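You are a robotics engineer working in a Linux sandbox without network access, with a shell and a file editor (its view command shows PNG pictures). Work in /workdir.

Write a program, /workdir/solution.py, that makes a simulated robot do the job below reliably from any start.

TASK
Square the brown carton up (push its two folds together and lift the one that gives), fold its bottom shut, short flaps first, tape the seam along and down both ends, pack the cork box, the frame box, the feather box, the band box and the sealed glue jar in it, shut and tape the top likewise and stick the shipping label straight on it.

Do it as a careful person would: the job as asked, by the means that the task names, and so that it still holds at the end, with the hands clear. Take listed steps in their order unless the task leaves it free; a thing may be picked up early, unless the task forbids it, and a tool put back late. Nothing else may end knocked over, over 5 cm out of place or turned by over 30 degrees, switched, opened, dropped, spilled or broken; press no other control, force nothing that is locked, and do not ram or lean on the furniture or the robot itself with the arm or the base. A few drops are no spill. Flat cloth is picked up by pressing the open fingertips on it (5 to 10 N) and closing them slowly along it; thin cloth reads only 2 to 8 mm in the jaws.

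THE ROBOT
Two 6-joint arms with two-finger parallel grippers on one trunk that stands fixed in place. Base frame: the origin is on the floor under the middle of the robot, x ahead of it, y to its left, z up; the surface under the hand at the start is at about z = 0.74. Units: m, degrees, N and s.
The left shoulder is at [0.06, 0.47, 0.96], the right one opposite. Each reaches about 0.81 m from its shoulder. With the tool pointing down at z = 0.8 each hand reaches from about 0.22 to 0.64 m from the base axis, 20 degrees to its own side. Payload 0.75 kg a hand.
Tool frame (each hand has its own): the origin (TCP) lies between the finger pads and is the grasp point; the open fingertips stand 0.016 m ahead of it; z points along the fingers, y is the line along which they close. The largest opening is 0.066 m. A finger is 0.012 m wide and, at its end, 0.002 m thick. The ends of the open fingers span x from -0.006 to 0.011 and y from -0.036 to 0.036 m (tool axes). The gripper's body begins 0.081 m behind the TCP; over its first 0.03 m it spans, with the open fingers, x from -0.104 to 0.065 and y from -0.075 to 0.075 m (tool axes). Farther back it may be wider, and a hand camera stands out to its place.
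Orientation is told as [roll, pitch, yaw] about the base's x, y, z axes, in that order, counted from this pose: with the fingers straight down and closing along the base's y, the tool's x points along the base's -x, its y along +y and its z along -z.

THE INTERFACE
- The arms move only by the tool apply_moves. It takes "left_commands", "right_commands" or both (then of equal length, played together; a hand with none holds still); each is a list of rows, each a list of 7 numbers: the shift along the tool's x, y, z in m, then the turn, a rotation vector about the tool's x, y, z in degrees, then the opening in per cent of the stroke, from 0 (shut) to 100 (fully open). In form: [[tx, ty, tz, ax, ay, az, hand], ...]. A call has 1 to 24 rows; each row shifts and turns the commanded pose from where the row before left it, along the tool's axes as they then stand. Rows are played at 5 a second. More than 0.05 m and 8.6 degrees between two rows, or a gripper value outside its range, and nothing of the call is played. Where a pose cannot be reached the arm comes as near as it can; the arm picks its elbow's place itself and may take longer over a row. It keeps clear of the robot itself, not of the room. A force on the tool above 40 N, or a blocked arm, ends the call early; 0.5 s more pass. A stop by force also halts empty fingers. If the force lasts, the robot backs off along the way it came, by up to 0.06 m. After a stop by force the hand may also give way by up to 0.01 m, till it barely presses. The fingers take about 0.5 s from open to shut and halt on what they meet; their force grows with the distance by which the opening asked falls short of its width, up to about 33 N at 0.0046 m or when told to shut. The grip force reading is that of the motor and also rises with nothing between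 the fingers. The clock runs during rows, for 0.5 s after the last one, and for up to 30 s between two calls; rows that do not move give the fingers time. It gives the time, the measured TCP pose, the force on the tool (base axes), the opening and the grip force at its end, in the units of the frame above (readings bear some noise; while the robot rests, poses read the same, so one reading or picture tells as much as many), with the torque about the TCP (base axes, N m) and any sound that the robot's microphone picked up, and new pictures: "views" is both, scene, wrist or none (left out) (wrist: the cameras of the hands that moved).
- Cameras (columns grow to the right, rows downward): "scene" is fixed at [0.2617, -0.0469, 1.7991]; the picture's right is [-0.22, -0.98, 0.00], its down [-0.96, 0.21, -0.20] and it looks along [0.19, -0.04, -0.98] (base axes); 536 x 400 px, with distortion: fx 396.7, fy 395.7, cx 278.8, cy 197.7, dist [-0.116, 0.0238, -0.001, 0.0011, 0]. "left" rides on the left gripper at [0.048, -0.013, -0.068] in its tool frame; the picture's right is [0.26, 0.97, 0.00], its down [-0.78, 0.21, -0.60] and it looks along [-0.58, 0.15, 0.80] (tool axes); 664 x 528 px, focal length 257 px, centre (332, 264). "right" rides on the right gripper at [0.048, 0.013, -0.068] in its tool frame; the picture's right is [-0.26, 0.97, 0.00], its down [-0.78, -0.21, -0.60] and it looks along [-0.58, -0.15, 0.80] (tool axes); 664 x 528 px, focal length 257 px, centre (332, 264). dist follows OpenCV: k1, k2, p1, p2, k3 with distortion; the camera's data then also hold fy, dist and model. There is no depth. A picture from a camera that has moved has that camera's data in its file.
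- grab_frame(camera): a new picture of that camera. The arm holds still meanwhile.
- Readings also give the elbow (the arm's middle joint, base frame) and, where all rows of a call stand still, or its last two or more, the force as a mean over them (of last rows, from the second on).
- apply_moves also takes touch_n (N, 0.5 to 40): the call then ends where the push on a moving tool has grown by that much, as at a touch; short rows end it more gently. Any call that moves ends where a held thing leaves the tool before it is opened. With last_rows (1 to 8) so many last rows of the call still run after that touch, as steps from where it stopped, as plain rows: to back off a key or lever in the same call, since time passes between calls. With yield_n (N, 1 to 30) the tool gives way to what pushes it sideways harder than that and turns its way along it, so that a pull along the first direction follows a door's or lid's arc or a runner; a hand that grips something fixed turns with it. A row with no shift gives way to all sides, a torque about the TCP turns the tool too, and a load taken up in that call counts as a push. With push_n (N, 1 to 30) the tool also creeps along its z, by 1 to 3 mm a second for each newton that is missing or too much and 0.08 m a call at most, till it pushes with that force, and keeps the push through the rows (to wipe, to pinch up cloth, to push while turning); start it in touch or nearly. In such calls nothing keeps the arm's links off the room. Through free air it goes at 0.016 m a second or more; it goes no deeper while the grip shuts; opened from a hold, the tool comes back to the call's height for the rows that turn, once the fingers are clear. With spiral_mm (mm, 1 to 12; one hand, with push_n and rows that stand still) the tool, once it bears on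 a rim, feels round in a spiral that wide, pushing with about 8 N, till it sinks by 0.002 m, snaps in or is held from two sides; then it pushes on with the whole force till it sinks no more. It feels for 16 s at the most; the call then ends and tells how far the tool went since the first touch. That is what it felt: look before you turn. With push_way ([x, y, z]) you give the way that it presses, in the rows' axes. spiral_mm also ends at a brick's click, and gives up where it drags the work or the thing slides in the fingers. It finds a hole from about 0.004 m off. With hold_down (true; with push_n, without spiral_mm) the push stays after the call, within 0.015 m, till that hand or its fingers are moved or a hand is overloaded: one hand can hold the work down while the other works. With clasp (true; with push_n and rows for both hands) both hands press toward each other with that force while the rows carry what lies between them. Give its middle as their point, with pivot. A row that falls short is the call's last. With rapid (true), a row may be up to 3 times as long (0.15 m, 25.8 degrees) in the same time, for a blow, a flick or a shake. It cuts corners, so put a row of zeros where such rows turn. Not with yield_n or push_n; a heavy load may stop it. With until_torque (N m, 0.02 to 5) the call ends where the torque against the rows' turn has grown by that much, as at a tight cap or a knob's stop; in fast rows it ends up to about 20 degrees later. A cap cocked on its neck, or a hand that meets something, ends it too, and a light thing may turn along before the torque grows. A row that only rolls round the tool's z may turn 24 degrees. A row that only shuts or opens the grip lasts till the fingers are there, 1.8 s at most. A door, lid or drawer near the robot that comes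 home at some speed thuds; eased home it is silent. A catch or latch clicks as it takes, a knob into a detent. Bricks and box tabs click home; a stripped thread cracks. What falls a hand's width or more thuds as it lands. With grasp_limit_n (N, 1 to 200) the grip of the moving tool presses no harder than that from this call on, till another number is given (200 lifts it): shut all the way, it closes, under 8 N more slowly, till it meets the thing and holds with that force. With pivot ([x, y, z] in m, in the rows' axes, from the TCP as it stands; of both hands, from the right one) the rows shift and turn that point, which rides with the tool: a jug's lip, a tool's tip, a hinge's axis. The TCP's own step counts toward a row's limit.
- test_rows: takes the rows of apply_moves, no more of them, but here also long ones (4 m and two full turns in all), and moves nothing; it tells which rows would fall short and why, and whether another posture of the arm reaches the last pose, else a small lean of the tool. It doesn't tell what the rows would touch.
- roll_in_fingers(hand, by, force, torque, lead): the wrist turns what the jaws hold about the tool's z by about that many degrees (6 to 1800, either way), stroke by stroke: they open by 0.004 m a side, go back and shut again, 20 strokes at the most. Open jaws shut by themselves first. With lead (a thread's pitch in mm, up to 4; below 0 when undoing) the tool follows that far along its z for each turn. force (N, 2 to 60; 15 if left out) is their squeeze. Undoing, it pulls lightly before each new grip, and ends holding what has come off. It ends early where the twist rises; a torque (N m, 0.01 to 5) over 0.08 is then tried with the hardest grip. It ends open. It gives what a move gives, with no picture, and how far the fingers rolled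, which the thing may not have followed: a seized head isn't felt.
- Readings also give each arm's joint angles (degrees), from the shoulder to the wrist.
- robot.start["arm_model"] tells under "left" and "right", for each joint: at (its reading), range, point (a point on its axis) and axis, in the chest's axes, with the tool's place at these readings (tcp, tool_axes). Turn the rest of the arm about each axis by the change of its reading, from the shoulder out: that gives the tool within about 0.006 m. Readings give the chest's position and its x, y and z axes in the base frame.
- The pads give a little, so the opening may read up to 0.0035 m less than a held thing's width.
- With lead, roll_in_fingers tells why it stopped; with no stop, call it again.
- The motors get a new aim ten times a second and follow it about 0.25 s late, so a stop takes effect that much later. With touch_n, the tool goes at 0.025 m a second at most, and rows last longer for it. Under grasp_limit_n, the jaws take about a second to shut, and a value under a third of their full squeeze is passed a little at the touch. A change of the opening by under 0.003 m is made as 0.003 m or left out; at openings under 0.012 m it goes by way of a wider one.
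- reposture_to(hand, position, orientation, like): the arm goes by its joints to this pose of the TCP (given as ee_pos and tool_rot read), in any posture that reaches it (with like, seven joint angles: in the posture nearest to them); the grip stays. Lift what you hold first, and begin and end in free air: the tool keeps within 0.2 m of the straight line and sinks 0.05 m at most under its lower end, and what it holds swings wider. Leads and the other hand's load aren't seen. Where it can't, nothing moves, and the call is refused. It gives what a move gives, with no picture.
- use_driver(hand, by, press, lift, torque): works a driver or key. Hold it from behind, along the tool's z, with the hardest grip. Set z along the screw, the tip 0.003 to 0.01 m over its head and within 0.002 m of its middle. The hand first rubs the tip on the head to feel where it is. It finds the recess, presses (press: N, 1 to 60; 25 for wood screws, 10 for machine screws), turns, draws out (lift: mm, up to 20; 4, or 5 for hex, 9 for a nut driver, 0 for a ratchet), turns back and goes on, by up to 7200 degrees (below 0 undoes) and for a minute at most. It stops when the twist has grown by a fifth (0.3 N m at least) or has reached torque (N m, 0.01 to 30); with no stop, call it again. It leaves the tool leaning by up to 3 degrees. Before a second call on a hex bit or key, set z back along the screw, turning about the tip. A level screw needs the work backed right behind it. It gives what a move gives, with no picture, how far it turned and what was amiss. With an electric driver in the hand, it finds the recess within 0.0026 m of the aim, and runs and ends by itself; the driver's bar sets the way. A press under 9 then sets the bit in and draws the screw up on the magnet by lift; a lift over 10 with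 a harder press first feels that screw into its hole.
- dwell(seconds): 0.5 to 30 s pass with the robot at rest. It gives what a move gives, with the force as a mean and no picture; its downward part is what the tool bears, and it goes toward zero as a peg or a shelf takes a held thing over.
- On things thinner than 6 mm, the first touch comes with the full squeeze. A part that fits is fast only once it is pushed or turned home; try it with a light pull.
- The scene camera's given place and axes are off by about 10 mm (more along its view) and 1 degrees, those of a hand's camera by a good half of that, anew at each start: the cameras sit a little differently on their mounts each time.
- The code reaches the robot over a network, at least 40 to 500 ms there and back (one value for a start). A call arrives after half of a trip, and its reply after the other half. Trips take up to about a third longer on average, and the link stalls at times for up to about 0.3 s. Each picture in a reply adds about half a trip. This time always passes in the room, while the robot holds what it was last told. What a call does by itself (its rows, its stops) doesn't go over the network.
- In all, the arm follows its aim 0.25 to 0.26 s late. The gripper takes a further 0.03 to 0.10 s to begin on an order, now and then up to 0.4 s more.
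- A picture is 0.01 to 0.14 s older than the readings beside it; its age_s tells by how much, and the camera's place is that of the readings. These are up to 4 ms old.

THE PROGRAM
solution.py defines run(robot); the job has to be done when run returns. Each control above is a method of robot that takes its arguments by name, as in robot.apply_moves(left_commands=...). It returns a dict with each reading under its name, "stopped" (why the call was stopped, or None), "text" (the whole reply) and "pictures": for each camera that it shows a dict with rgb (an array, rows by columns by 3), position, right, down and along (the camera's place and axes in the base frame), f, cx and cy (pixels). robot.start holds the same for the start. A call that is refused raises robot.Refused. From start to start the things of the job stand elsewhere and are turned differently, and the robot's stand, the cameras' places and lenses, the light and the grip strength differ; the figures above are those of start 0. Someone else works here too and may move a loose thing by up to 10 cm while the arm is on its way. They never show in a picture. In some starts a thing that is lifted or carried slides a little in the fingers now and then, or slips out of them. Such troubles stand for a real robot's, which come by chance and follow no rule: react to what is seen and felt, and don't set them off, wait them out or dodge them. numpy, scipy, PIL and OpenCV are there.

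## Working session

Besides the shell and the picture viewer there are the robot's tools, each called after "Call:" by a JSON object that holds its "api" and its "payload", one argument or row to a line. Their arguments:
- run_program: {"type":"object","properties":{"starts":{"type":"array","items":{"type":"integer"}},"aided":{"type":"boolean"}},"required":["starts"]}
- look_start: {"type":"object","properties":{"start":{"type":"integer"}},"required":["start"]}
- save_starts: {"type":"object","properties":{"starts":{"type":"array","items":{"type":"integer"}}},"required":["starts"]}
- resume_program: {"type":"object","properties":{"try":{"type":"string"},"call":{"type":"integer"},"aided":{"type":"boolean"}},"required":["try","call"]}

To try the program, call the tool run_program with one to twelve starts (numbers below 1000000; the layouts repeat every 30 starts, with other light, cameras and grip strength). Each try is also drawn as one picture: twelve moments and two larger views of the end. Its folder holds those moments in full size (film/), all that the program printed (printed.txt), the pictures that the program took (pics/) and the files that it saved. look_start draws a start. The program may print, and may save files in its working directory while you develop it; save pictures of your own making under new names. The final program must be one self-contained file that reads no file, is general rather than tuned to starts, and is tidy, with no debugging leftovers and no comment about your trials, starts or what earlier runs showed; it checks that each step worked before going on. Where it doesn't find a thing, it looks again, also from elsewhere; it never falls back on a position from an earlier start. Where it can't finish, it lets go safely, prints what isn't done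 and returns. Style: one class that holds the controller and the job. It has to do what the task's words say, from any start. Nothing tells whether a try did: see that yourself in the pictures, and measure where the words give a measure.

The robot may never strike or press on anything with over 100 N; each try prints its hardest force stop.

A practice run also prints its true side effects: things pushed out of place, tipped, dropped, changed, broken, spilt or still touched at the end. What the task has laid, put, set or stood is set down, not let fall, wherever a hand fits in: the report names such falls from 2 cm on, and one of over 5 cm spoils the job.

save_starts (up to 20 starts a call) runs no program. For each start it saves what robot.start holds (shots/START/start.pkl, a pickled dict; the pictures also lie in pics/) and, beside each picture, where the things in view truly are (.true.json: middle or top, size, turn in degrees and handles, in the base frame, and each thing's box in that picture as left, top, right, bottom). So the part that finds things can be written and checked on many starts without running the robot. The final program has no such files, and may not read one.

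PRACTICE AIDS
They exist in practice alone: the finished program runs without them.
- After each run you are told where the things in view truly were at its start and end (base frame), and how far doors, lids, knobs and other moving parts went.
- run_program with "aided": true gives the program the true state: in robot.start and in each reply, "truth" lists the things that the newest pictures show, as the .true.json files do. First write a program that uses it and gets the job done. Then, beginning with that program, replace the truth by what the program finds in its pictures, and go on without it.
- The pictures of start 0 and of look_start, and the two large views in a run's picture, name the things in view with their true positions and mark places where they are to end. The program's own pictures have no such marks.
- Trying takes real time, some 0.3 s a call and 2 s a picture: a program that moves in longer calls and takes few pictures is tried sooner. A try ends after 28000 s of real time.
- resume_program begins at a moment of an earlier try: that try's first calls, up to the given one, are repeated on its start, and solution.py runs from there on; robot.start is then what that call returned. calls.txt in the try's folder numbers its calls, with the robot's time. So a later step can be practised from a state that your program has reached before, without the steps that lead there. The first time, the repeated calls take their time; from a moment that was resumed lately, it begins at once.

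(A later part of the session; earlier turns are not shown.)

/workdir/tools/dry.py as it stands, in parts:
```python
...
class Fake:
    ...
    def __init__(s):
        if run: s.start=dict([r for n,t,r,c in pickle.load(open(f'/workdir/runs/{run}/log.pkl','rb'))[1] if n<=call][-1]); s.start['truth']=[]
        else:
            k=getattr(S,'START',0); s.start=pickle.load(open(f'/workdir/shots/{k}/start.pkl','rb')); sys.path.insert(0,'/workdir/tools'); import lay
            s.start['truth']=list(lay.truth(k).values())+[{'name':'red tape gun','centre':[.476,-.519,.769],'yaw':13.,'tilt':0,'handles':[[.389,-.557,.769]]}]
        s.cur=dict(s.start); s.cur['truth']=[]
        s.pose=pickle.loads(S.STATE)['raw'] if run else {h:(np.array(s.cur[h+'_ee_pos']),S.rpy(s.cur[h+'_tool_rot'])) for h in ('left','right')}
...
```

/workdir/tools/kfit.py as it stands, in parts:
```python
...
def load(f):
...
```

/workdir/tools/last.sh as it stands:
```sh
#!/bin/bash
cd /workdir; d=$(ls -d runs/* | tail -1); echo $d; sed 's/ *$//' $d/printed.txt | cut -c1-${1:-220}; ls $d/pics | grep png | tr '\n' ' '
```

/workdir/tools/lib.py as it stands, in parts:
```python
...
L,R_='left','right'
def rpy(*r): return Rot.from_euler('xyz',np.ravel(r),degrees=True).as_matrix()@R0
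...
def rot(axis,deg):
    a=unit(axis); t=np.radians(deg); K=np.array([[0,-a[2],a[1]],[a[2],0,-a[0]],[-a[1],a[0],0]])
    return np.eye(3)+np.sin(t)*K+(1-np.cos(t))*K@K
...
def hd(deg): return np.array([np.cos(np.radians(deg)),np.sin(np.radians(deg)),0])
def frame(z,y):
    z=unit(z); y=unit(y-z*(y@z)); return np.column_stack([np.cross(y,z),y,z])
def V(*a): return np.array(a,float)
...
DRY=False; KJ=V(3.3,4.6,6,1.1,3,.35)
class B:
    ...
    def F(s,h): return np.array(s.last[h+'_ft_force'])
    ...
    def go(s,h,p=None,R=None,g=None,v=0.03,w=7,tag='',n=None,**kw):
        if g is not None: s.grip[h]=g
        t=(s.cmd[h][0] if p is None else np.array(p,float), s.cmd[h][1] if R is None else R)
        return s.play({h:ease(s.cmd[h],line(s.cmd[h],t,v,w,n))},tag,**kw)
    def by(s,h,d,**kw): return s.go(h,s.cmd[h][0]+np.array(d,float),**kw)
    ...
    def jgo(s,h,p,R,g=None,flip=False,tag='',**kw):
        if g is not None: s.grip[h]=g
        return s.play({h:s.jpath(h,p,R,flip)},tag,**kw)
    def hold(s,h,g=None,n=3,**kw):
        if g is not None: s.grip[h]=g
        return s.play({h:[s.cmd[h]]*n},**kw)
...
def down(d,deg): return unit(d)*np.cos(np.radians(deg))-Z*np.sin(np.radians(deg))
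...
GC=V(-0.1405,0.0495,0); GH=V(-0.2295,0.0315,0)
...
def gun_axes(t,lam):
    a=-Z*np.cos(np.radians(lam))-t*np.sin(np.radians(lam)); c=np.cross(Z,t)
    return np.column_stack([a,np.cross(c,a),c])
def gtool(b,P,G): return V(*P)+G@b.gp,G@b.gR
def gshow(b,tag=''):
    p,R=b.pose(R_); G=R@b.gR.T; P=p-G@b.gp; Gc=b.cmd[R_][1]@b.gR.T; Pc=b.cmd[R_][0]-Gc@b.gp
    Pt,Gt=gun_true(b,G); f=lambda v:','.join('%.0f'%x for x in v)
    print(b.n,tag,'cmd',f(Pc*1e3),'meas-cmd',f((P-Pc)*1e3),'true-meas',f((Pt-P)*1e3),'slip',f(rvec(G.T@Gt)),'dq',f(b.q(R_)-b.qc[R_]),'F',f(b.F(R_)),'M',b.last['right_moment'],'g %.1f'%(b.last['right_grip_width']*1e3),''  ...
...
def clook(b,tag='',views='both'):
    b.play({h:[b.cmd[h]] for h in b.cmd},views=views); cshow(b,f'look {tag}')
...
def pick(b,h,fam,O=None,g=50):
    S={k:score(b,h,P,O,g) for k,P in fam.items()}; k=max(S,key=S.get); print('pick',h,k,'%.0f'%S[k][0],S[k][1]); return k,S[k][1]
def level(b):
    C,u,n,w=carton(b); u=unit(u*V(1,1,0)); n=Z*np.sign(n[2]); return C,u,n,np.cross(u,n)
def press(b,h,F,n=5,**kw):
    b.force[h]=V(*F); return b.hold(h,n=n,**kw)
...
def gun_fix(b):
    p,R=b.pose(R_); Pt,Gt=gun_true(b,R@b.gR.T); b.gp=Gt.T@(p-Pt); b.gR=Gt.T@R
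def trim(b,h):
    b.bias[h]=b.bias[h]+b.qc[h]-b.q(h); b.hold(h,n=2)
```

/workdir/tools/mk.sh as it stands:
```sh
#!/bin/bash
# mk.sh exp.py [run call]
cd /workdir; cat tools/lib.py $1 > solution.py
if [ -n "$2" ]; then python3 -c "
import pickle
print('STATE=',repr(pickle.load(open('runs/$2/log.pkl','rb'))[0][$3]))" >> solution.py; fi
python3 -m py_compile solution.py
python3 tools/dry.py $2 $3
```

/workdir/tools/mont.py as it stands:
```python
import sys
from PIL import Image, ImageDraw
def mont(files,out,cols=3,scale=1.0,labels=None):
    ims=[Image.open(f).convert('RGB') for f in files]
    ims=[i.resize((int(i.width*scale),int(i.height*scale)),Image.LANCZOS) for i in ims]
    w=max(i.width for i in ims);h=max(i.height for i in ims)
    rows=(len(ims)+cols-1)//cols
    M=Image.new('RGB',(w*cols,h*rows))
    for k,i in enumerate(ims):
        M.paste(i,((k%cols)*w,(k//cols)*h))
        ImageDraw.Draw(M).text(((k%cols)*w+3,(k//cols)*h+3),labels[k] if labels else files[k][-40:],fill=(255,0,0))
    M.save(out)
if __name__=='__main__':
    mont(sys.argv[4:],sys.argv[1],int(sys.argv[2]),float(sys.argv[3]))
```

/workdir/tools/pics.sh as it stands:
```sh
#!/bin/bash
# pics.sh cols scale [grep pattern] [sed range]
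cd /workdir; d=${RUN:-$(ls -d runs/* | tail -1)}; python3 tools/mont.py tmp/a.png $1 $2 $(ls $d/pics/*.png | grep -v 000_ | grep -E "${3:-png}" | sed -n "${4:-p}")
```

Call:
{"api": "resume_program", "payload": {
  "try": "046_start0",
  "call": 303,
  "aided": true
}}

```text
start 0: the program ran to its end; ended at 613 s after 6 calls; force stops 0; side effects: order gun is still touched; picture: runs/053_start0/film.png
truly, at the start (base frame, m): brown carton middle [0.39, -0.174, 0.742], turned -68.0 degrees; cork box middle [0.325, 0.031, 0.753], turned 174.0 degrees; brown carton inside top [0.348, -0.191, 0.818], turned -68.0 degrees; frame box middle [0.448, 0.032, 0.76], turned 171.0 degrees; feather box middle [0.336, 0.216, 0.755], turned 150.0 degrees; band box middle [0.481, 0.24, 0.754], turned 179.0 degrees; sealed glue jar middle [0.467, 0.149, 0.759], turned -27.0 degrees; shipping label middle [0.568, 0.125, 0.815], turned -110.0 degrees; brown carton left bottom flap middle [0.3, -0.178, 0.748], turned to 0.0 degrees (shut 90.0, open 0.0); brown carton left wall middle [0.378, -0.146, 0.748], turned to 2.0 degrees (shut 90.0, open 0.0); brown carton front bottom flap middle [0.307, -0.208, 0.742], turned to 0.0 degrees (shut 90.0, open 0.0); brown carton left top flap middle [0.457, -0.115, 0.748], turned to 0.0 degrees (shut 90.0, open 0.0); brown carton front top flap middle [0.472, -0.141, 0.742], turned to 0.0 degrees (shut 90.0, open 0.0); brown carton back bottom flap middle [0.363, -0.347, 0.751], turned to 0.0 degrees (shut 90.0, open 0.0); brown carton back wall middle [0.446, -0.313, 0.751], turned to 178.0 degrees (shut 90.0, open 0.0); label feeder middle [0.593, 0.116, 0.777], turned -110.0 degrees
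truly, at the end (base frame, m): brown carton middle [0.426, -0.028, 0.866], turned -179.0 degrees; cork box middle [0.315, 0.128, 0.753], turned 159.0 degrees; brown carton inside top [0.428, -0.105, 0.911], turned -179.0 degrees; frame box middle [0.393, 0.291, 0.76], turned 172.0 degrees; feather box middle [0.336, 0.216, 0.755], turned 150.0 degrees; band box middle [0.481, 0.24, 0.754], turned 179.0 degrees; sealed glue jar middle [0.467, 0.149, 0.759], turned -27.0 degrees; shipping label middle [0.568, 0.125, 0.815], turned -110.0 degrees; red tape gun middle [0.323, -0.104, 1.081], turned 3.0 degrees; brown carton front bottom flap middle [0.427, -0.066, 0.917], turned to 90.4 degrees (shut 90.0, open 0.0); brown carton left bottom flap middle [0.493, -0.102, 0.911], turned to 93.7 degrees (shut 90.0, open 0.0); brown carton left wall middle [0.531, -0.102, 0.866], turned to 87.4 degrees (shut 90.0, open 0.0); brown carton back bottom flap middle [0.422, -0.143, 0.917], turned to 90.2 degrees (shut 90.0, open 0.0); brown carton right bottom flap middle [0.356, -0.108, 0.913], turned to 90.7 degrees (shut 90.0, open 0.0); brown carton front top flap middle [0.426, -0.028, 0.778], turned to 0.8 degrees (shut 90.0, open 0.0); brown carton back wall middle [0.423, -0.181, 0.866], turned to 92.6 degrees (shut 90.0, open 0.0)
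truly, parts that move: brown carton left bottom flap turns from 90 (shut) to 0 (open) degrees: 0 at the start, 0 to 93.7 on the way, 93.7 at the end; brown carton left wall turns from 90 (shut) to 0 (open) degrees: 2 at the start, 2 to 87.4 on the way, 87.4 at the end; brown carton front bottom flap turns from 90 (shut) to 0 (open) degrees: 0 at the start, 0 to 90.4 on the way, 90.4 at the end; brown carton left top flap turns from 90 (shut) to 0 (open) degrees: 0 at the start, 0 to 0 on the way, 0 at the end; brown carton front top flap turns from 90 (shut) to 0 (open) degrees: 0 at the start, 0 to 0.8 on the way, 0.8 at the end; brown carton back bottom flap turns from 90 (shut) to 0 (open) degrees: 0 at the start, 0 to 90.2 on the way, 90.2 at the end; brown carton back wall turns from 90 (shut) to 0 (open) degrees: 178 at the start, 92.6 to 178 on the way, 92.6 at the end; brown carton right bottom flap turns from 90 (shut) to 0 (open) degrees: 90.7 at the start, 90.7 to 90.7 on the way, 90.7 at the end
```

```bash
cd /workdir; tools/last.sh 150 | head -40
```

```text
runs/053_start0
NOTE 305 ['heard: snap']
306  cmd 369,-109,951 meas-cmd -2,6,5 true-meas 0,2,2 slip 1,1,0 dq 0,-0,-1,1,0,-1 F 1,0,-2 M [-0.08, 0.33, 0.15] g 21.5
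307  cmd 369,-109,939 meas-cmd -1,6,2 true-meas -1,2,2 slip 1,0,0 dq -0,0,-1,2,0,-1 F 2,-1,-2 M [-0.02, 0.39, 0.15] g 21.5
308  cmd 369,-109,936 meas-cmd 0,6,3 true-meas -1,1,1 slip 0,0,0 dq -0,0,-1,1,0,-1 F 0,-0,0 M [-0.05, 0.34, 0.24] g 21.5
309 look  C 429,-107,868 yaw -179 nz -90 sq 87 lb=94 fb=90 bb=90 rb=91 FL -11,7,-0 FR -0,-1,-0

372_left.png 372_right.png 372_scene.png 378_left.png 378_right.png 378_scene.png 
```

```bash
cd /workdir; cat > exp/e36.py <<'E'
def main(b):
    b.verbose=False
    C,u,n,w=level(b); T=C+0.0523*Z
    def at(s,z,lam,y=0,M=np.eye(3)): return gtool(b,T+s*u+z*Z+y*w,M@gun_axes(u,lam))
    for tag,s,lam,y,M in (('flat',0.06,35,0.006,np.eye(3)),('tilt4',0.08,20,0.006,rot(u,4)),('ontape',0.0,20,0.006,np.eye(3)),('off20',0.09,20,0.026,np.eye(3)),('tilt8',0.08,20,0.006,rot(u,8)),('tilt-5',0.08,20,0.006,rot(u,-5))):
        print(tag); b.go(R_,*at(s,0.03,lam,y,M)); b.go(R_,*at(s,0.021,lam,y,M),v=0.003); gshow(b)
        for z in np.arange(0.015,-0.03,-0.003):
            b.go(R_,*at(s,z,lam,y,M)); print('  %.0f'%(z*1e3),b.F(R_)[2],b.last['right_moment'][1],end=';')
            if 'heard: rip' in b.last['text']: break
        gshow(b); b.go(R_,*at(s,0.14,lam,y,M))
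    clook(b)
E
tools/mk.sh exp/e36.py 053_start0 309
```

```text
(no output)
```

Call:
{"api": "resume_program", "payload": {
  "try": "053_start0",
  "call": 309,
  "aided": true
}}

```text
start 0: the program ran to its end; ended at 679 s after 57 calls; force stops 0; side effects: order gun is still touched; picture: runs/054_start0/film.png
truly, at the start (base frame, m): brown carton middle [0.39, -0.174, 0.742], turned -68.0 degrees; cork box middle [0.325, 0.031, 0.753], turned 174.0 degrees; brown carton inside top [0.348, -0.191, 0.818], turned -68.0 degrees; frame box middle [0.448, 0.032, 0.76], turned 171.0 degrees; feather box middle [0.336, 0.216, 0.755], turned 150.0 degrees; band box middle [0.481, 0.24, 0.754], turned 179.0 degrees; sealed glue jar middle [0.467, 0.149, 0.759], turned -27.0 degrees; shipping label middle [0.568, 0.125, 0.815], turned -110.0 degrees; brown carton left bottom flap middle [0.3, -0.178, 0.748], turned to 0.0 degrees (shut 90.0, open 0.0); brown carton left wall middle [0.378, -0.146, 0.748], turned to 2.0 degrees (shut 90.0, open 0.0); brown carton front bottom flap middle [0.307, -0.208, 0.742], turned to 0.0 degrees (shut 90.0, open 0.0); brown carton left top flap middle [0.457, -0.115, 0.748], turned to 0.0 degrees (shut 90.0, open 0.0); brown carton front top flap middle [0.472, -0.141, 0.742], turned to 0.0 degrees (shut 90.0, open 0.0); brown carton back bottom flap middle [0.363, -0.347, 0.751], turned to 0.0 degrees (shut 90.0, open 0.0); brown carton back wall middle [0.446, -0.313, 0.751], turned to 178.0 degrees (shut 90.0, open 0.0); label feeder middle [0.593, 0.116, 0.777], turned -110.0 degrees
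truly, at the end (base frame, m): brown carton middle [0.426, -0.029, 0.866], turned -179.0 degrees; cork box middle [0.315, 0.128, 0.753], turned 159.0 degrees; brown carton inside top [0.428, -0.105, 0.911], turned -179.0 degrees; frame box middle [0.393, 0.291, 0.76], turned 172.0 degrees; feather box middle [0.336, 0.216, 0.755], turned 150.0 degrees; band box middle [0.481, 0.24, 0.754], turned 179.0 degrees; sealed glue jar middle [0.467, 0.149, 0.759], turned -27.0 degrees; shipping label middle [0.568, 0.125, 0.815], turned -110.0 degrees; red tape gun middle [0.345, -0.128, 1.209], turned 6.0 degrees; brown carton front bottom flap middle [0.427, -0.067, 0.917], turned to 90.4 degrees (shut 90.0, open 0.0); brown carton left bottom flap middle [0.493, -0.102, 0.911], turned to 93.7 degrees (shut 90.0, open 0.0); brown carton left wall middle [0.531, -0.103, 0.866], turned to 87.4 degrees (shut 90.0, open 0.0); brown carton back bottom flap middle [0.422, -0.144, 0.917], turned to 90.3 degrees (shut 90.0, open 0.0); brown carton right bottom flap middle [0.356, -0.108, 0.913], turned to 90.7 degrees (shut 90.0, open 0.0); brown carton front top flap middle [0.426, -0.029, 0.778], turned to -0.0 degrees (shut 90.0, open 0.0); brown carton back wall middle [0.423, -0.182, 0.866], turned to 92.6 degrees (shut 90.0, open 0.0)
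truly, parts that move: brown carton left bottom flap turns from 90 (shut) to 0 (open) degrees: 0 at the start, 0 to 93.7 on the way, 93.7 at the end; brown carton left wall turns from 90 (shut) to 0 (open) degrees: 2 at the start, 2 to 87.4 on the way, 87.4 at the end; brown carton front bottom flap turns from 90 (shut) to 0 (open) degrees: 0 at the start, 0 to 90.4 on the way, 90.4 at the end; brown carton left top flap turns from 90 (shut) to 0 (open) degrees: 0 at the start, 0 to 0 on the way, 0 at the end; brown carton front top flap turns from 90 (shut) to 0 (open) degrees: 0 at the start, 0 to 0.8 on the way, -0 at the end; brown carton back bottom flap turns from 90 (shut) to 0 (open) degrees: 0 at the start, 0 to 90.4 on the way, 90.3 at the end; brown carton back wall turns from 90 (shut) to 0 (open) degrees: 178 at the start, 92.6 to 178 on the way, 92.6 at the end; brown carton right bottom flap turns from 90 (shut) to 0 (open) degrees: 90.7 at the start, 90.7 to 90.7 on the way, 90.7 at the end
```

```bash
cd /workdir; tools/last.sh 400 | head -50;  tools/pics.sh 1 1.5 'left' '$p'
```

```text
runs/054_start0
flat
311  cmd 369,-115,941 meas-cmd 0,4,3 true-meas 1,1,2 slip 0,0,1 dq -0,0,-1,1,1,-0 F 1,-0,-1 M [-0.07, 0.32, 0.18] g 21.5
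  15 -0.6 0.31;  12 -0.7 0.32;  9 0.7 0.3;  6 0.8 0.18;  3 2.6 0.09;NOTE 317 ['heard: rip']
  0 4.2 -0.09;317  cmd 369,-115,920 meas-cmd 8,5,12 true-meas -1,1,2 slip 1,0,0 dq -0,-0,-1,2,0,-3 F 0,-1,4 M [-0.21, -0.09, 0.16] g 21.5
NOTE 318 ['heard: snap']
tilt4
320  cmd 349,-115,941 meas-cmd 2,2,2 true-meas -1,2,2 slip 0,1,0 dq -0,0,-1,0,0,-1 F 0,0,-1 M [-0.12, 0.26, 0.12] g 21.5
  15 -0.1 0.25;  12 -0.7 0.29;  9 1.8 0.24;NOTE 324 ['heard: rip']
  6 5.0 0.15;324  cmd 349,-115,926 meas-cmd 5,5,6 true-meas -0,2,2 slip 2,0,0 dq -0,0,-1,1,0,-1 F 1,1,5 M [-0.23, 0.15, 0.17] g 21.5
NOTE 325 ['heard: snap']
ontape
327  cmd 429,-113,941 meas-cmd 1,1,1 true-meas -1,3,1 slip 1,1,0 dq -0,0,-1,-0,0,0 F 0,0,0 M [-0.09, 0.31, 0.18] g 21.5
  15 -1.1 0.26;  12 0.1 0.29;  9 2.0 0.24;  6 2.2 0.19;NOTE 332 ['heard: rip']
  3 5.4 0.12;332  cmd 429,-113,923 meas-cmd 5,5,10 true-meas -1,3,0 slip 2,1,0 dq -0,-0,-1,0,0,-1 F 0,0,5 M [-0.24, 0.12, 0.19] g 21.5
NOTE 333 ['heard: snap']
off20
335  cmd 340,-135,941 meas-cmd 1,4,5 true-meas -2,1,1 slip -0,1,-0 dq 0,0,-1,0,0,0 F 1,1,-0 M [-0.12, 0.25, 0.2] g 21.5
  15 0.1 0.29;  12 -0.8 0.25;  9 1.3 0.23;  6 3.4 0.12;  3 7.8 0.16;  0 9.3 0.11;  -3 11.6 -0.03;  -6 12.7 -0.08;  -9 14.4 -0.16;  -12 16.8 -0.13;  -15 18.7 -0.17;  -18 19.0 -0.21;  -21 22.0 -0.36;  -24 22.2 -0.42;  -27 24.2 -0.48;350  cmd 340,-135,893 meas-cmd 13,18,36 true-meas 3,-13,4 slip 1,-4,2 dq 0,-2,-2,2,-0,-3 F 2,1,24 M [-0.01, -0.48, 0.19] g 21.8
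tilt8
353  cmd 349,-115,941 meas-cmd 0,2,1 true-meas -0,-10,4 slip 0,-3,0 dq -0,1,-1,-0,1,0 F 0,0,-1 M [-0.08, 0.27, 0.13] g 21.5
  15 -1.0 0.31;  12 -0.7 0.33;  9 1.0 0.26;NOTE 357 ['heard: rip']
  6 6.2 0.19;357  cmd 349,-115,926 meas-cmd 3,5,5 true-meas -0,-10,4 slip 2,-3,0 dq -0,0,-1,0,0,-0 F 2,2,6 M [-0.28, 0.19, 0.1] g 21.5
NOTE 358 ['heard: snap']
tilt-5
360  cmd 349,-115,941 meas-cmd 2,2,2 true-meas -0,-9,3 slip 2,-3,0 dq 0,0,-1,-0,-0,0 F 0,-1,-2 M [0.03, 0.2, -0.05] g 21.5
  15 -0.3 0.24;  12 -0.6 0.24;  9 0.9 0.25;NOTE 364 ['heard: rip']
  6 3.4 0.15;364  cmd 349,-115,926 meas-cmd 3,4,6 true-meas -1,-10,2 slip 1,-3,-0 dq 0,0,-1,0,-0,0 F 1,-0,3 M [-0.13, 0.15, 0.2] g 21.5
NOTE 365 ['heard: snap']
366 look  C 429,-108,868 yaw -179 nz -90 sq 87 lb=94 fb=90 bb=90 rb=91 FL -10,6,-2 FR -6,-3,-11

379_left.png 379_right.png 379_scene.png 437_left.png 437_right.png 437_scene.png 
```

View /workdir/tmp/a.png

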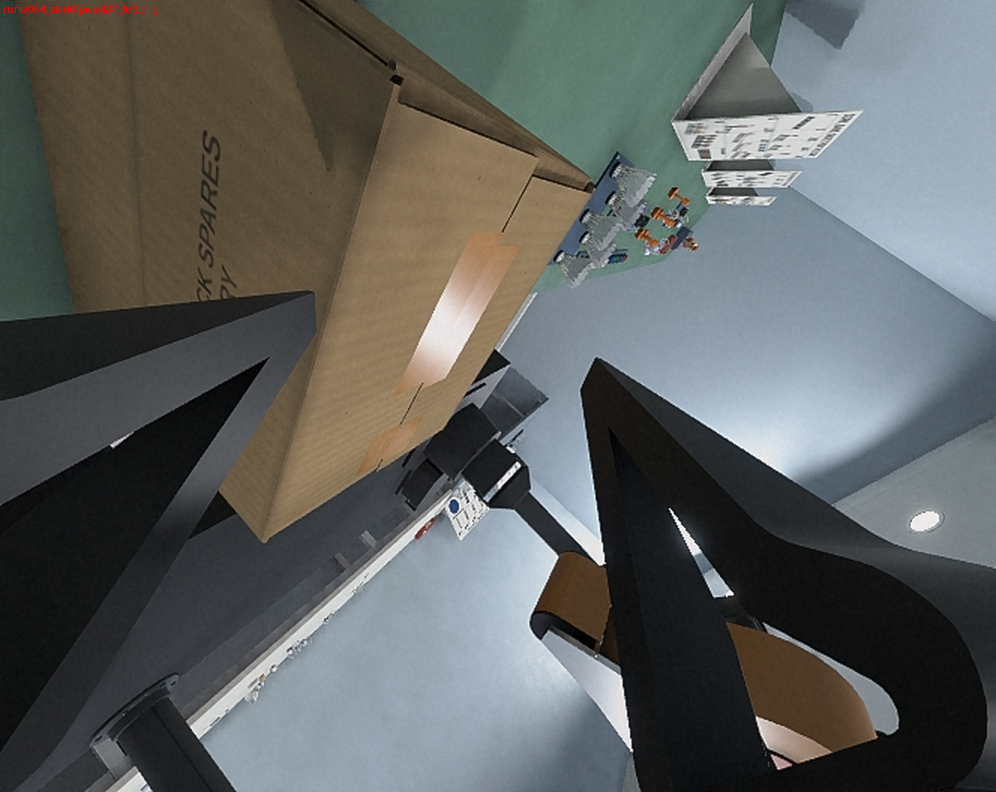

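```bash
cd /workdir
cat > exp/e37.py <<'E'
def gun_pickB(b,a0=-0.186,el=50,dz=-0.009):
    t=b.T['red tape gun']; G=rot(Z,t['yaw']); P=V(*t['centre'])-G@GC
    b.gp=V(a0,0.0315,dz); b.gR=frame(down(X,el),-Y); b.gun0=(P,G)
    p,R=gtool(b,P,G)
    b.jgo(R_,p+0.09*Z,R,g=70,flip=None); b.go(R_,p+0.02*Z,v=0.015); trim(b,R_); b.go(R_,p,v=0.005); b.hold(R_,0,4,views='both'); gshow(b,'grip')
    b.load[R_]=(5,b.gR.T@(V(-0.12,0.05,0)-b.gp)); b.by(R_,0.05*Z,v=0.01,views='scene'); gshow(b); b.by(R_,0.2*Z,views='both'); gshow(b)
def main(b):
    b.verbose=False
    b.jgo(R_,V(0.3,-0.5,1.1),rpy(0,0,0),views='both')
    gun_pickB(b)
    if not DRY: gun_fix(b)
    else: b.gR=frame(down(X,30),-Y)
    print(b.gp,b.gR); b.fat[R_]=b.gR.T@-b.gp
    u=hd(160); P=V(0.56,-0.47,0.742+0.0125)
    k,f=pick(b,R_,{(th,x):[gtool(b,V(x,-.47,z),gun_axes(hd(th),l)) for z,l in ((.9,10),(.755,60),(.755,-30))] for th in range(0,360,15) for x in (.4,.45,.5,.55)}); u=hd(k[0]); P[0]=k[1]
    b.jgo(R_,*gtool(b,P+0.15*Z,gun_axes(u,10)),flip=f,views='both'); gshow(b)
    for lam in (60,-30):
        b.go(R_,*gtool(b,P+0.03*Z,gun_axes(u,lam))); trim(b,R_); b.go(R_,*gtool(b,P,gun_axes(u,lam)),v=0.005,views='scene'); gshow(b)
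        for F in (3,6,9,12,15,0): press(b,R_,-F*Z); gshow(b,F)
        b.by(R_,0.03*Z)
E
tools/mk.sh exp/e37.py; V=1 tools/mk.sh exp/e37.py | grep pick
```

```text
DRY ERR KeyError('size') [171, 341, 153, 108, 271]
```

```bash
cd /workdir; sed -i "s/'yaw':13.,/'yaw':13.,'size':[.3,.13,.058],/" tools/dry.py; V=1 tools/mk.sh exp/e37.py | grep -E "pick|ERR"
```

```text
DRY pick right (105, 0.4) 47 False
```

Call:
{"api": "run_program", "payload": {
  "starts": [0],
  "aided": true
}}

```text
start 0: the program ran to its end; ended at 26 s after 10 calls; force stops 0; side effects: order gun is still touched; picture: runs/055_start0/film.png
truly, at the start (base frame, m): brown carton middle [0.39, -0.174, 0.742], turned -68.0 degrees; cork box middle [0.325, 0.031, 0.753], turned 174.0 degrees; brown carton inside top [0.348, -0.191, 0.818], turned -68.0 degrees; frame box middle [0.448, 0.032, 0.76], turned 171.0 degrees; feather box middle [0.336, 0.216, 0.755], turned 150.0 degrees; band box middle [0.481, 0.24, 0.754], turned 179.0 degrees; sealed glue jar middle [0.467, 0.149, 0.759], turned -27.0 degrees; shipping label middle [0.568, 0.125, 0.815], turned -110.0 degrees; brown carton left bottom flap middle [0.3, -0.178, 0.748], turned to 0.0 degrees (shut 90.0, open 0.0); brown carton left wall middle [0.378, -0.146, 0.748], turned to 2.0 degrees (shut 90.0, open 0.0); brown carton front bottom flap middle [0.307, -0.208, 0.742], turned to 0.0 degrees (shut 90.0, open 0.0); brown carton left top flap middle [0.457, -0.115, 0.748], turned to 0.0 degrees (shut 90.0, open 0.0); brown carton front top flap middle [0.472, -0.141, 0.742], turned to 0.0 degrees (shut 90.0, open 0.0); brown carton back bottom flap middle [0.363, -0.347, 0.751], turned to 0.0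 degrees (shut 90.0, open 0.0); brown carton back wall middle [0.446, -0.313, 0.751], turned to 178.0 degrees (shut 90.0, open 0.0); label feeder middle [0.593, 0.116, 0.777], turned -110.0 degrees
truly, at the end (base frame, m): brown carton middle [0.39, -0.174, 0.742], turned -68.0 degrees; cork box middle [0.325, 0.031, 0.753], turned 174.0 degrees; brown carton inside top [0.348, -0.191, 0.818], turned -68.0 degrees; frame box middle [0.448, 0.032, 0.76], turned 171.0 degrees; feather box middle [0.336, 0.216, 0.755], turned 150.0 degrees; band box middle [0.481, 0.24, 0.754], turned 179.0 degrees; sealed glue jar middle [0.467, 0.149, 0.759], turned -27.0 degrees; shipping label middle [0.568, 0.125, 0.815], turned -110.0 degrees; red tape gun middle [0.547, -0.482, 1.124], turned 40.0 degrees; label feeder middle [0.593, 0.116, 0.777], turned -110.0 degrees; brown carton left top flap middle [0.457, -0.115, 0.748], turned to 0.0 degrees (shut 90.0, open 0.0); brown carton left wall middle [0.378, -0.146, 0.748], turned to 2.0 degrees (shut 90.0, open 0.0); brown carton left bottom flap middle [0.3, -0.178, 0.748], turned to 0.0 degrees (shut 90.0, open 0.0); brown carton front top flap middle [0.472, -0.141, 0.742], turned to 0.0 degrees (shut 90.0, open 0.0); brown carton front bottom flap middle [0.307, -0.208, 0.742], turned to 0.0 degrees (shut 90.0, open 0.0); glued skirt middle [0.445, -0.758, 0.781], turned 90.0 degrees
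truly, parts that move: brown carton left bottom flap turns from 90 (shut) to 0 (open) degrees: 0 at the start, 0 to 0 on the way, 0 at the end; brown carton left wall turns from 90 (shut) to 0 (open) degrees: 2 at the start, 2 to 2 on the way, 2 at the end; brown carton front bottom flap turns from 90 (shut) to 0 (open) degrees: 0 at the start, 0 to 0 on the way, 0 at the end; brown carton left top flap turns from 90 (shut) to 0 (open) degrees: 0 at the start, 0 to 0 on the way, 0 at the end; brown carton front top flap turns from 90 (shut) to 0 (open) degrees: 0 at the start, 0 to 0 on the way, 0 at the end; brown carton back bottom flap turns from 90 (shut) to 0 (open) degrees: 0 at the start, 0 to 0 on the way, 0 at the end; brown carton back wall turns from 90 (shut) to 0 (open) degrees: 178 at the start, 178 to 178 on the way, 178 at the end; brown carton back top flap turns from 90 (shut) to 0 (open) degrees: 0 at the start, 0 to 0 on the way, 0 at the end
```

```bash
cd /workdir; tools/last.sh 170 | head -50;  tools/pics.sh 2 0.9 'right' 
```

```text
runs/055_start0
7 grip cmd 629,-538,771 meas-cmd 1,-0,1 true-meas -1,-2,-1 slip -0,0,0 dq 0,0,-0,1,-0,-1 F -3,2,3 M [0.0, 0.36, 0.08] g 21.8
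8  cmd 629,-538,821 meas-cmd -0,3,1 true-meas -0,-2,-1 slip -0,0,0 dq 0,-0,0,0,0,-1 F 3,-2,-10 M [-0.05, 0.11, 0.06] g 21.8
9  cmd 629,-538,1021 meas-cmd -1,-2,10 true-meas 1,-1,-2 slip 0,0,0 dq -1,-1,1,2,-0,-2 F 2,1,-8 M [-0.32, 0.14, -0.11] g 21.8
[-0.1862  0.0343 -0.0084] [[ 0.7612 -0.0082  0.6485]
 [-0.0015 -0.9999 -0.0109]
 [ 0.6485  0.0074 -0.7612]]
pick right (45, 0.4) -0 True
NOTE 10 ["right hand out of reach, approached as far as the arm can: row 12 (row 12: the arm can't take that pose from this posture; short by 0.007 m and 5.0 degrees)"]
ERR RuntimeError('short') [171, 348, 153, 126]

000_left.png 000_right.png 000_scene.png 001_right.png 001_scene.png 009_right.png 009_scene.png 010_scene.png 011_right.png 011_scene.png 
```

View /workdir/tmp/a.png

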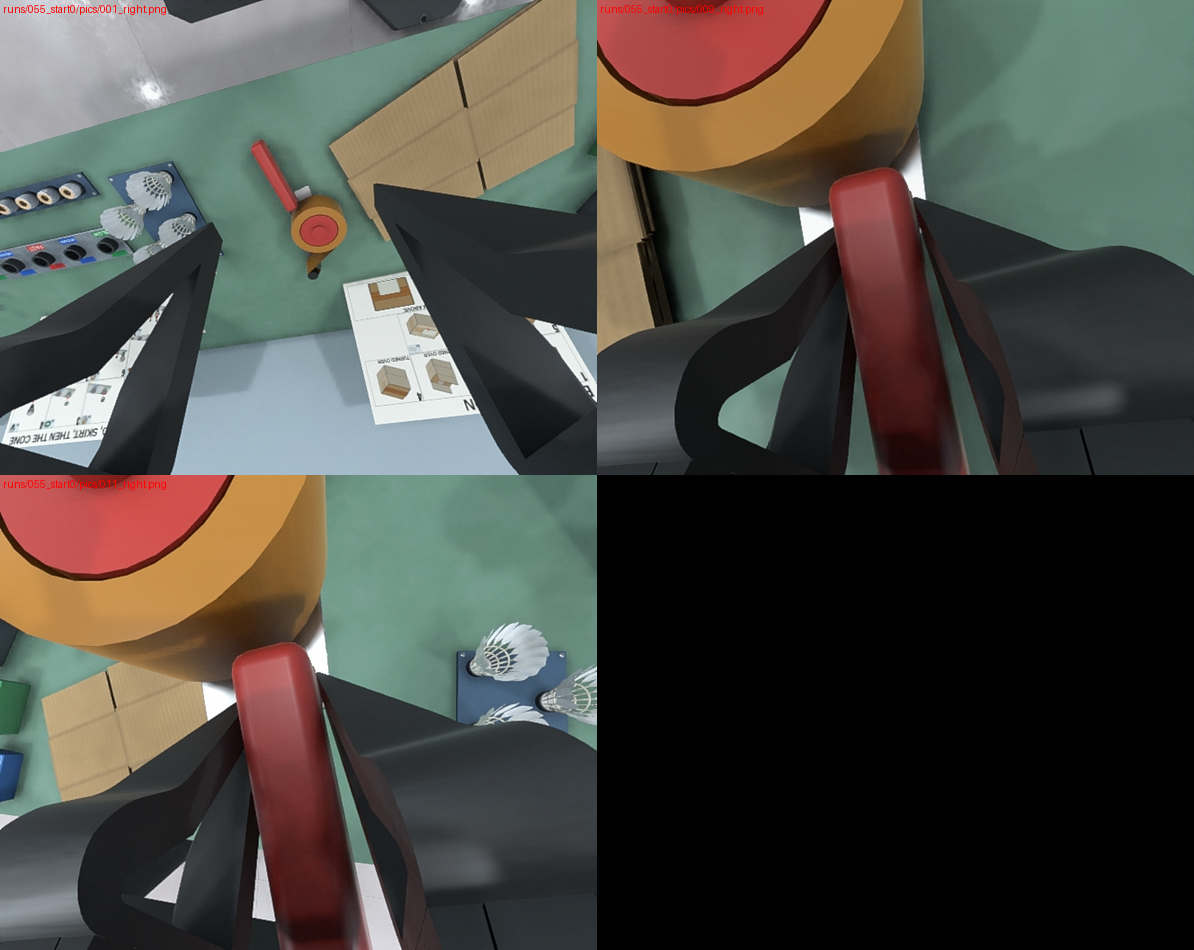

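```bash
cd /workdir; cat > exp/e38.py <<'E'
def main(b):
    b.verbose=False
    gun_fix(b); b.fat[R_]=b.gR.T@-b.gp; b.load[R_]=(3,b.load[R_][1])
    P=V(0.56,-0.49,0.742+0.0125)
    k,f=pick(b,R_,{(th,x):[gtool(b,V(x,-.49,z),gun_axes(hd(th),l)) for z,l in ((.9,10),(.755,55))] for th in range(90,200,10) for x in (.45,.5,.55,.6)}); u=hd(k[0]); P[0]=k[1]
    b.jgo(R_,*gtool(b,P+0.15*Z,gun_axes(u,10)),flip=f,views='both'); gshow(b)
    for lam in (55,-30):
        b.go(R_,*gtool(b,P+0.03*Z,gun_axes(u,lam))); trim(b,R_); b.go(R_,*gtool(b,P,gun_axes(u,lam)),v=0.005,views='scene'); gshow(b)
        for F in (3,6,9,12,15,0): press(b,R_,-F*Z); gshow(b,F)
        b.by(R_,0.03*Z)
E
V=1 tools/mk.sh exp/e38.py 055_start0 9 | grep -E "pick|ERR"
```

```text
DRY pick right (110, 0.55) 44 False
DRY ERR RuntimeError('unreachable  right row 4 [ 0.546  -0.4547  0.9229] [   1.3378    9.1347  123.4904 -191.8562    5.5727  163.1124]') [171, 340, 141, 99]
```

Call:
{"api": "resume_program", "payload": {
  "try": "055_start0",
  "call": 9,
  "aided": true
}}

```text
start 0: the program ran to its end; ended at 47 s after 12 calls; force stops 0; side effects: order gun is still touched; picture: runs/056_start0/film.png
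truly, at the start (base frame, m): brown carton middle [0.39, -0.174, 0.742], turned -68.0 degrees; cork box middle [0.325, 0.031, 0.753], turned 174.0 degrees; brown carton inside top [0.348, -0.191, 0.818], turned -68.0 degrees; frame box middle [0.448, 0.032, 0.76], turned 171.0 degrees; feather box middle [0.336, 0.216, 0.755], turned 150.0 degrees; band box middle [0.481, 0.24, 0.754], turned 179.0 degrees; sealed glue jar middle [0.467, 0.149, 0.759], turned -27.0 degrees; shipping label middle [0.568, 0.125, 0.815], turned -110.0 degrees; brown carton left bottom flap middle [0.3, -0.178, 0.748], turned to 0.0 degrees (shut 90.0, open 0.0); brown carton left wall middle [0.378, -0.146, 0.748], turned to 2.0 degrees (shut 90.0, open 0.0); brown carton front bottom flap middle [0.307, -0.208, 0.742], turned to 0.0 degrees (shut 90.0, open 0.0); brown carton left top flap middle [0.457, -0.115, 0.748], turned to 0.0 degrees (shut 90.0, open 0.0); brown carton front top flap middle [0.472, -0.141, 0.742], turned to 0.0 degrees (shut 90.0, open 0.0); brown carton back bottom flap middle [0.363, -0.347, 0.751], turned to 0.0 degrees (shut 90.0, open 0.0); brown carton back wall middle [0.446, -0.313, 0.751], turned to 178.0 degrees (shut 90.0, open 0.0); label feeder middle [0.593, 0.116, 0.777], turned -110.0 degrees
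truly, at the end (base frame, m): brown carton middle [0.39, -0.174, 0.742], turned -68.0 degrees; cork box middle [0.325, 0.031, 0.753], turned 174.0 degrees; brown carton inside top [0.348, -0.191, 0.818], turned -68.0 degrees; frame box middle [0.448, 0.032, 0.76], turned 171.0 degrees; feather box middle [0.336, 0.216, 0.755], turned 150.0 degrees; band box middle [0.481, 0.24, 0.754], turned 179.0 degrees; sealed glue jar middle [0.467, 0.149, 0.759], turned -27.0 degrees; shipping label middle [0.568, 0.125, 0.815], turned -110.0 degrees; red tape gun middle [0.517, -0.404, 0.904], turned -69.0 degrees; brown carton back wall middle [0.446, -0.313, 0.751], turned to 178.0 degrees (shut 90.0, open 0.0); brown carton back top flap middle [0.528, -0.28, 0.751], turned to 0.0 degrees (shut 90.0, open 0.0); brown carton back bottom flap middle [0.363, -0.347, 0.751], turned to 0.0 degrees (shut 90.0, open 0.0); brown carton front top flap middle [0.472, -0.141, 0.742], turned to 0.0 degrees (shut 90.0, open 0.0); brown carton left top flap middle [0.457, -0.115, 0.748], turned to 0.0 degrees (shut 90.0, open 0.0); brown carton left wall middle [0.378, -0.146, 0.748], turned to 2.0 degrees (shut 90.0, open 0.0); brown carton front bottom flap middle [0.307, -0.208, 0.742], turned to 0.0 degrees (shut 90.0, open 0.0)
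truly, parts that move: brown carton left bottom flap turns from 90 (shut) to 0 (open) degrees: 0 at the start, 0 to 0 on the way, 0 at the end; brown carton left wall turns from 90 (shut) to 0 (open) degrees: 2 at the start, 2 to 2 on the way, 2 at the end; brown carton front bottom flap turns from 90 (shut) to 0 (open) degrees: 0 at the start, 0 to 0 on the way, 0 at the end; brown carton left top flap turns from 90 (shut) to 0 (open) degrees: 0 at the start, 0 to 0 on the way, 0 at the end; brown carton front top flap turns from 90 (shut) to 0 (open) degrees: 0 at the start, 0 to 0 on the way, 0 at the end; brown carton back bottom flap turns from 90 (shut) to 0 (open) degrees: 0 at the start, 0 to 0 on the way, 0 at the end; brown carton back wall turns from 90 (shut) to 0 (open) degrees: 178 at the start, 178 to 178 on the way, 178 at the end; brown carton back top flap turns from 90 (shut) to 0 (open) degrees: 0 at the start, 0 to 0 on the way, 0 at the end
```

```bash
cd /workdir; tools/last.sh 170 | head -50
```

```text
runs/056_start0
pick right (110, 0.55) 44 False
11  cmd 550,-490,905 meas-cmd 3,-2,3 true-meas -0,-1,3 slip -1,-1,-1 dq -0,-0,0,1,-0,-1 F -5,0,-6 M [0.21, 0.1, 0.07] g 21.8
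14  cmd 550,-490,754 meas-cmd -1,-1,-1 true-meas -2,2,1 slip -1,-0,-1 dq 0,0,-0,0,0,0 F 3,-1,-1 M [0.36, 0.31, 0.03] g 21.8
15 3 cmd 550,-490,754 meas-cmd -0,-0,-2 true-meas -1,3,2 slip -0,-0,-1 dq 0,0,0,-0,0,0 F 1,2,1 M [-0.51, -0.35, -0.23] g 21.8
16 6 cmd 550,-490,754 meas-cmd -1,-0,-3 true-meas -3,2,1 slip -1,-1,-1 dq 0,0,0,-0,0,-0 F 0,0,3 M [-0.69, -0.47, -0.03] g 21.8
17 9 cmd 550,-490,754 meas-cmd -2,-0,-4 true-meas -1,1,3 slip -1,-0,-0 dq 0,0,0,-0,-0,0 F 1,2,5 M [-0.83, -0.49, -0.09] g 21.8
18 12 cmd 550,-490,754 meas-cmd -3,0,-6 true-meas 1,-0,5 slip -1,0,1 dq 0,1,0,-0,-0,1 F -1,1,7 M [-1.05, -0.6, 0.06] g 22.2
19 15 cmd 550,-490,754 meas-cmd -6,2,-11 true-meas 3,-5,10 slip -1,0,3 dq 0,1,0,0,-0,1 F 1,2,8 M [-1.05, -0.53, -0.06] g 22.6
20 0 cmd 550,-490,754 meas-cmd 2,1,-1 true-meas 2,4,1 slip -1,1,-1 dq 0,0,-0,-1,0,0 F -0,-1,-7 M [0.35, 0.28, 0.02] g 21.8
ERR RuntimeError('unreachable  right row 4 [ 0.546  -0.4547  0.9229] [   1.3378    9.1347  123.4904 -191.8562    5.5727  163.1124]') [171, 340, 141, 99]

012_right.png 012_scene.png 015_right.png 015_scene.png 018_scene.png 
```

```bash
cd /workdir
cat exp/e21.py exp/e22.py exp/e23.py exp/e24.py; sed -n '/^def main/,/^STATE/p' runs/037_start0/solution.py | cut -c1-220 | head -14
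```

```text
def main(b):
    b.verbose=False
    C,u,n,w=carton(b)
    b.by(R_,0.08*Z+0.05*u); b.jgo(R_,V(0.33,-0.3,1.08),rpy(0,0,30))
    b.by(L,0.02*Z-0.02*X); b.by(L,V(-0.02,0.05,0.08)); b.by(L,V(0,0.08,0.1)); b.jgo(L,V(0.3,0.25,1.05),rpy(0,0,-60)); clook(b)
    C,u,n,w=carton(b); M=np.column_stack([u,n,w])
    G=C+0.0767*w-0.11*n; R=frame(rot(Z,35)@n,-Z)
    b.jgo(R_,G-0.05*R[:,2]+0.12*Z,R,g=50); b.go(R_,G-0.05*R[:,2]); b.go(R_,G,v=0.01); b.hold(R_,0,2); clook(b)
    at=lambda C1,M1:(C1+M1@M.T@(G-C),M1@M.T@R)
    b.go(R_,*at(V(0.45,-0.15,C[2]+0.01),M),v=0.01); clook(b)
    M1=np.column_stack([-X,-Z,-Y])
    b.go(R_,*at(V(0.42,-0.12,0.92),M1),v=0.01,w=4); clook(b)
    b.go(R_,*at(V(0.42,-0.12,0.866),M1),v=0.01,w=4); clook(b)
    b.hold(R_,60,2); b.by(R_,0.08*Z); clook(b)
def main(b):
    b.verbose=False
    C,u,n,w=level(b); a=ang(b); G=C+0.075*(u*np.cos(np.radians(a))+w*np.sin(np.radians(a)))+0.11*Z; R=frame(down(X,70),-w); 
    b.jgo(R_,G+0.05*Z,R,g=60); b.go(R_,G,v=0.015); b.hold(R_,0,2); b.by(R_,0.015*Z)
    Q=rot(Z,85); b.go(R_,V(0.39,-0.09,C[2]+0.015)+Q@(G-C),Q@rot(w,-20)@R if 0 else Q@R,w=4); b.by(R_,-0.017*Z); b.hold(R_,60,2); b.by(R_,V(0,-0.03,0.06)); b.jgo(R_,V(0.3,-0.35,1.08),rpy(0,0,60)); clook(b,views='scene')
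    def at(a,dz=0,e=(35,70)):
        d=u*np.cos(np.radians(a))+w*np.sin(np.radians(a)); o=0.075*d+0.00175*w-0.08*u; m=V(C[0],C[1],0.742+0.238+dz)
        return (m+o,frame(down(u,e[0]),w)),(m-o,frame(down(-u,e[1]),-w))
    def sweep(A):
        P=[at(a) for a in A]; b.play({L:[p[0] for p in P],R_:[p[1] for p in P]}); b.joints()
    for top in (120,140,155):
        C,u,n,w=level(b); a=ang(b)
        if DRY: u,w,C=Q@u,Q@w,V(0.39,-0.09,0)
        if a>87: break
        l,r=at(a,0.05); b.jgo(R_,*r,g=60); b.jgo(L,*l,g=60); both(b,*at(a),v=0.015); b.grip={L:0,R_:0}; clook(b)
        sweep(np.arange(a,top+1,4)); clook(b,views='scene'); sweep(np.arange(top,88,-4)); b.grip={L:80,R_:80}; clook(b,views='scene'); both(b,*at(90,0.05)); clook(b,views='scene')
        for i in range(2): b.hold(R_,n=24); b.joints()
def main(b):
    b.verbose=False
    C,u,n,w=level(b); D={L:u,R_:-u}
    def at(h,a,r=0.055,el=None):
        d=D[h]; H=C-0.1067*d+0.047*Z; e=Z*np.cos(np.radians(a))+d*np.sin(np.radians(a)); o=Z*np.sin(np.radians(a))-d*np.cos(np.radians(a))
        return tip(H+r*e+0.005*o,frame(down(d,el or max(45,a-70)),np.cross(Z,d)))
    for h in D: b.by(h,-0.09*D[h],g=0); b.jgo(h,*at(h,-25))
    for top in (30,60,90,110,125):
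        b.play({h:[at(h,a) for a in np.arange(-20,top+1,5)] for h in D}); clook(b,top,views='scene')
        b.play({h:[at(h,a) for a in np.arange(top,-21,-10)] for h in D}); cshow(b)
        b.hold(R_,n=24); cshow(b)
    clook(b)
def main(b):
    b.verbose=False
    C,u,n,w=level(b); D={L:u,R_:-u}
    for h in (R_,L):
        C,u,n,w=level(b); d=D[h]; H=C-0.1067*d+0.047*Z; R=frame(down(w,80),-u)
        P=[tip(H+0.022*d+0.005*w+z*Z,rot(np.cross(d,Z),a)@R) for z,a in ((0.07,20),(0.0,5),(-0.03,0))]
        b.by(h,0.05*Z); b.jgo(h,*P[0],g=100); b.go(h,*P[1],v=0.008); b.go(h,*P[2],v=0.008); clook(b)
        for g in (70,50,35,25):
            b.go(h,P[2][0]-0.022*d+d*(0.033*g/100-0.003),g=g,n=3); cshow(b,'g%d %.1f'%(g,b.last[h+'_grip_width']*1e3))
        clook(b); b.hold(h,60,2); b.go(h,*P[1]); b.go(h,*P[0]); b.by(h,-0.1*d); clook(b)
def main(b):
    b.verbose=False
    b.jgo(L,V(0.3,0.25,1.05),rpy(0,0,-60))
    C,u,n,w=level(b); G=C+0.0767*w+0.11*Z; R=frame(down(-u,65),-w)
    b.jgo(R_,G+0.05*Z,R,g=60); b.go(R_,G,v=0.015); b.hold(R_,0,2); b.by(R_,0.015*Z)
    Q=rot(Z,-180-np.degrees(np.arctan2(u[1],u[0]))); C1=V(0.42,-0.1,C[2]); b.go(R_,C1+0.015*Z+Q@(G-C),Q@R,w=4); b.by(R_,-0.017*Z); b.hold(R_,60,2); b.by(R_,0.05*Z); b.by(R_,-0.1*Y); clook(b,views='scene')
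    C,u,n,w=level(b)
    if DRY: C,u,w=C1,-X,-Y
    D={L:w,R_:-w}; Rl=frame(down(rot(Z,45)@w,45),np.cross(Z,rot(Z,45)@w))
    def at(h,a,r=0.05):
        d=D[h]; H=C-0.0767*d+0.0505*Z; e=Z*np.cos(np.radians(a))+d*np.sin(np.radians(a)); o=Z*np.sin(np.radians(a))-d*np.cos(np.radians(a))
        if h==L: return tip(H+r*e+0.003*o+0.03*u,Rl,y=-0.033,x=0.007)
        return tip(H+r*e+0.003*o-0.02*u,frame(down(d,45),np.cross(Z,d)),x=0.007)
    b.jgo(R_,*at(R_,-25),g=0); b.jgo(L,*at(L,-25),g=100)
```

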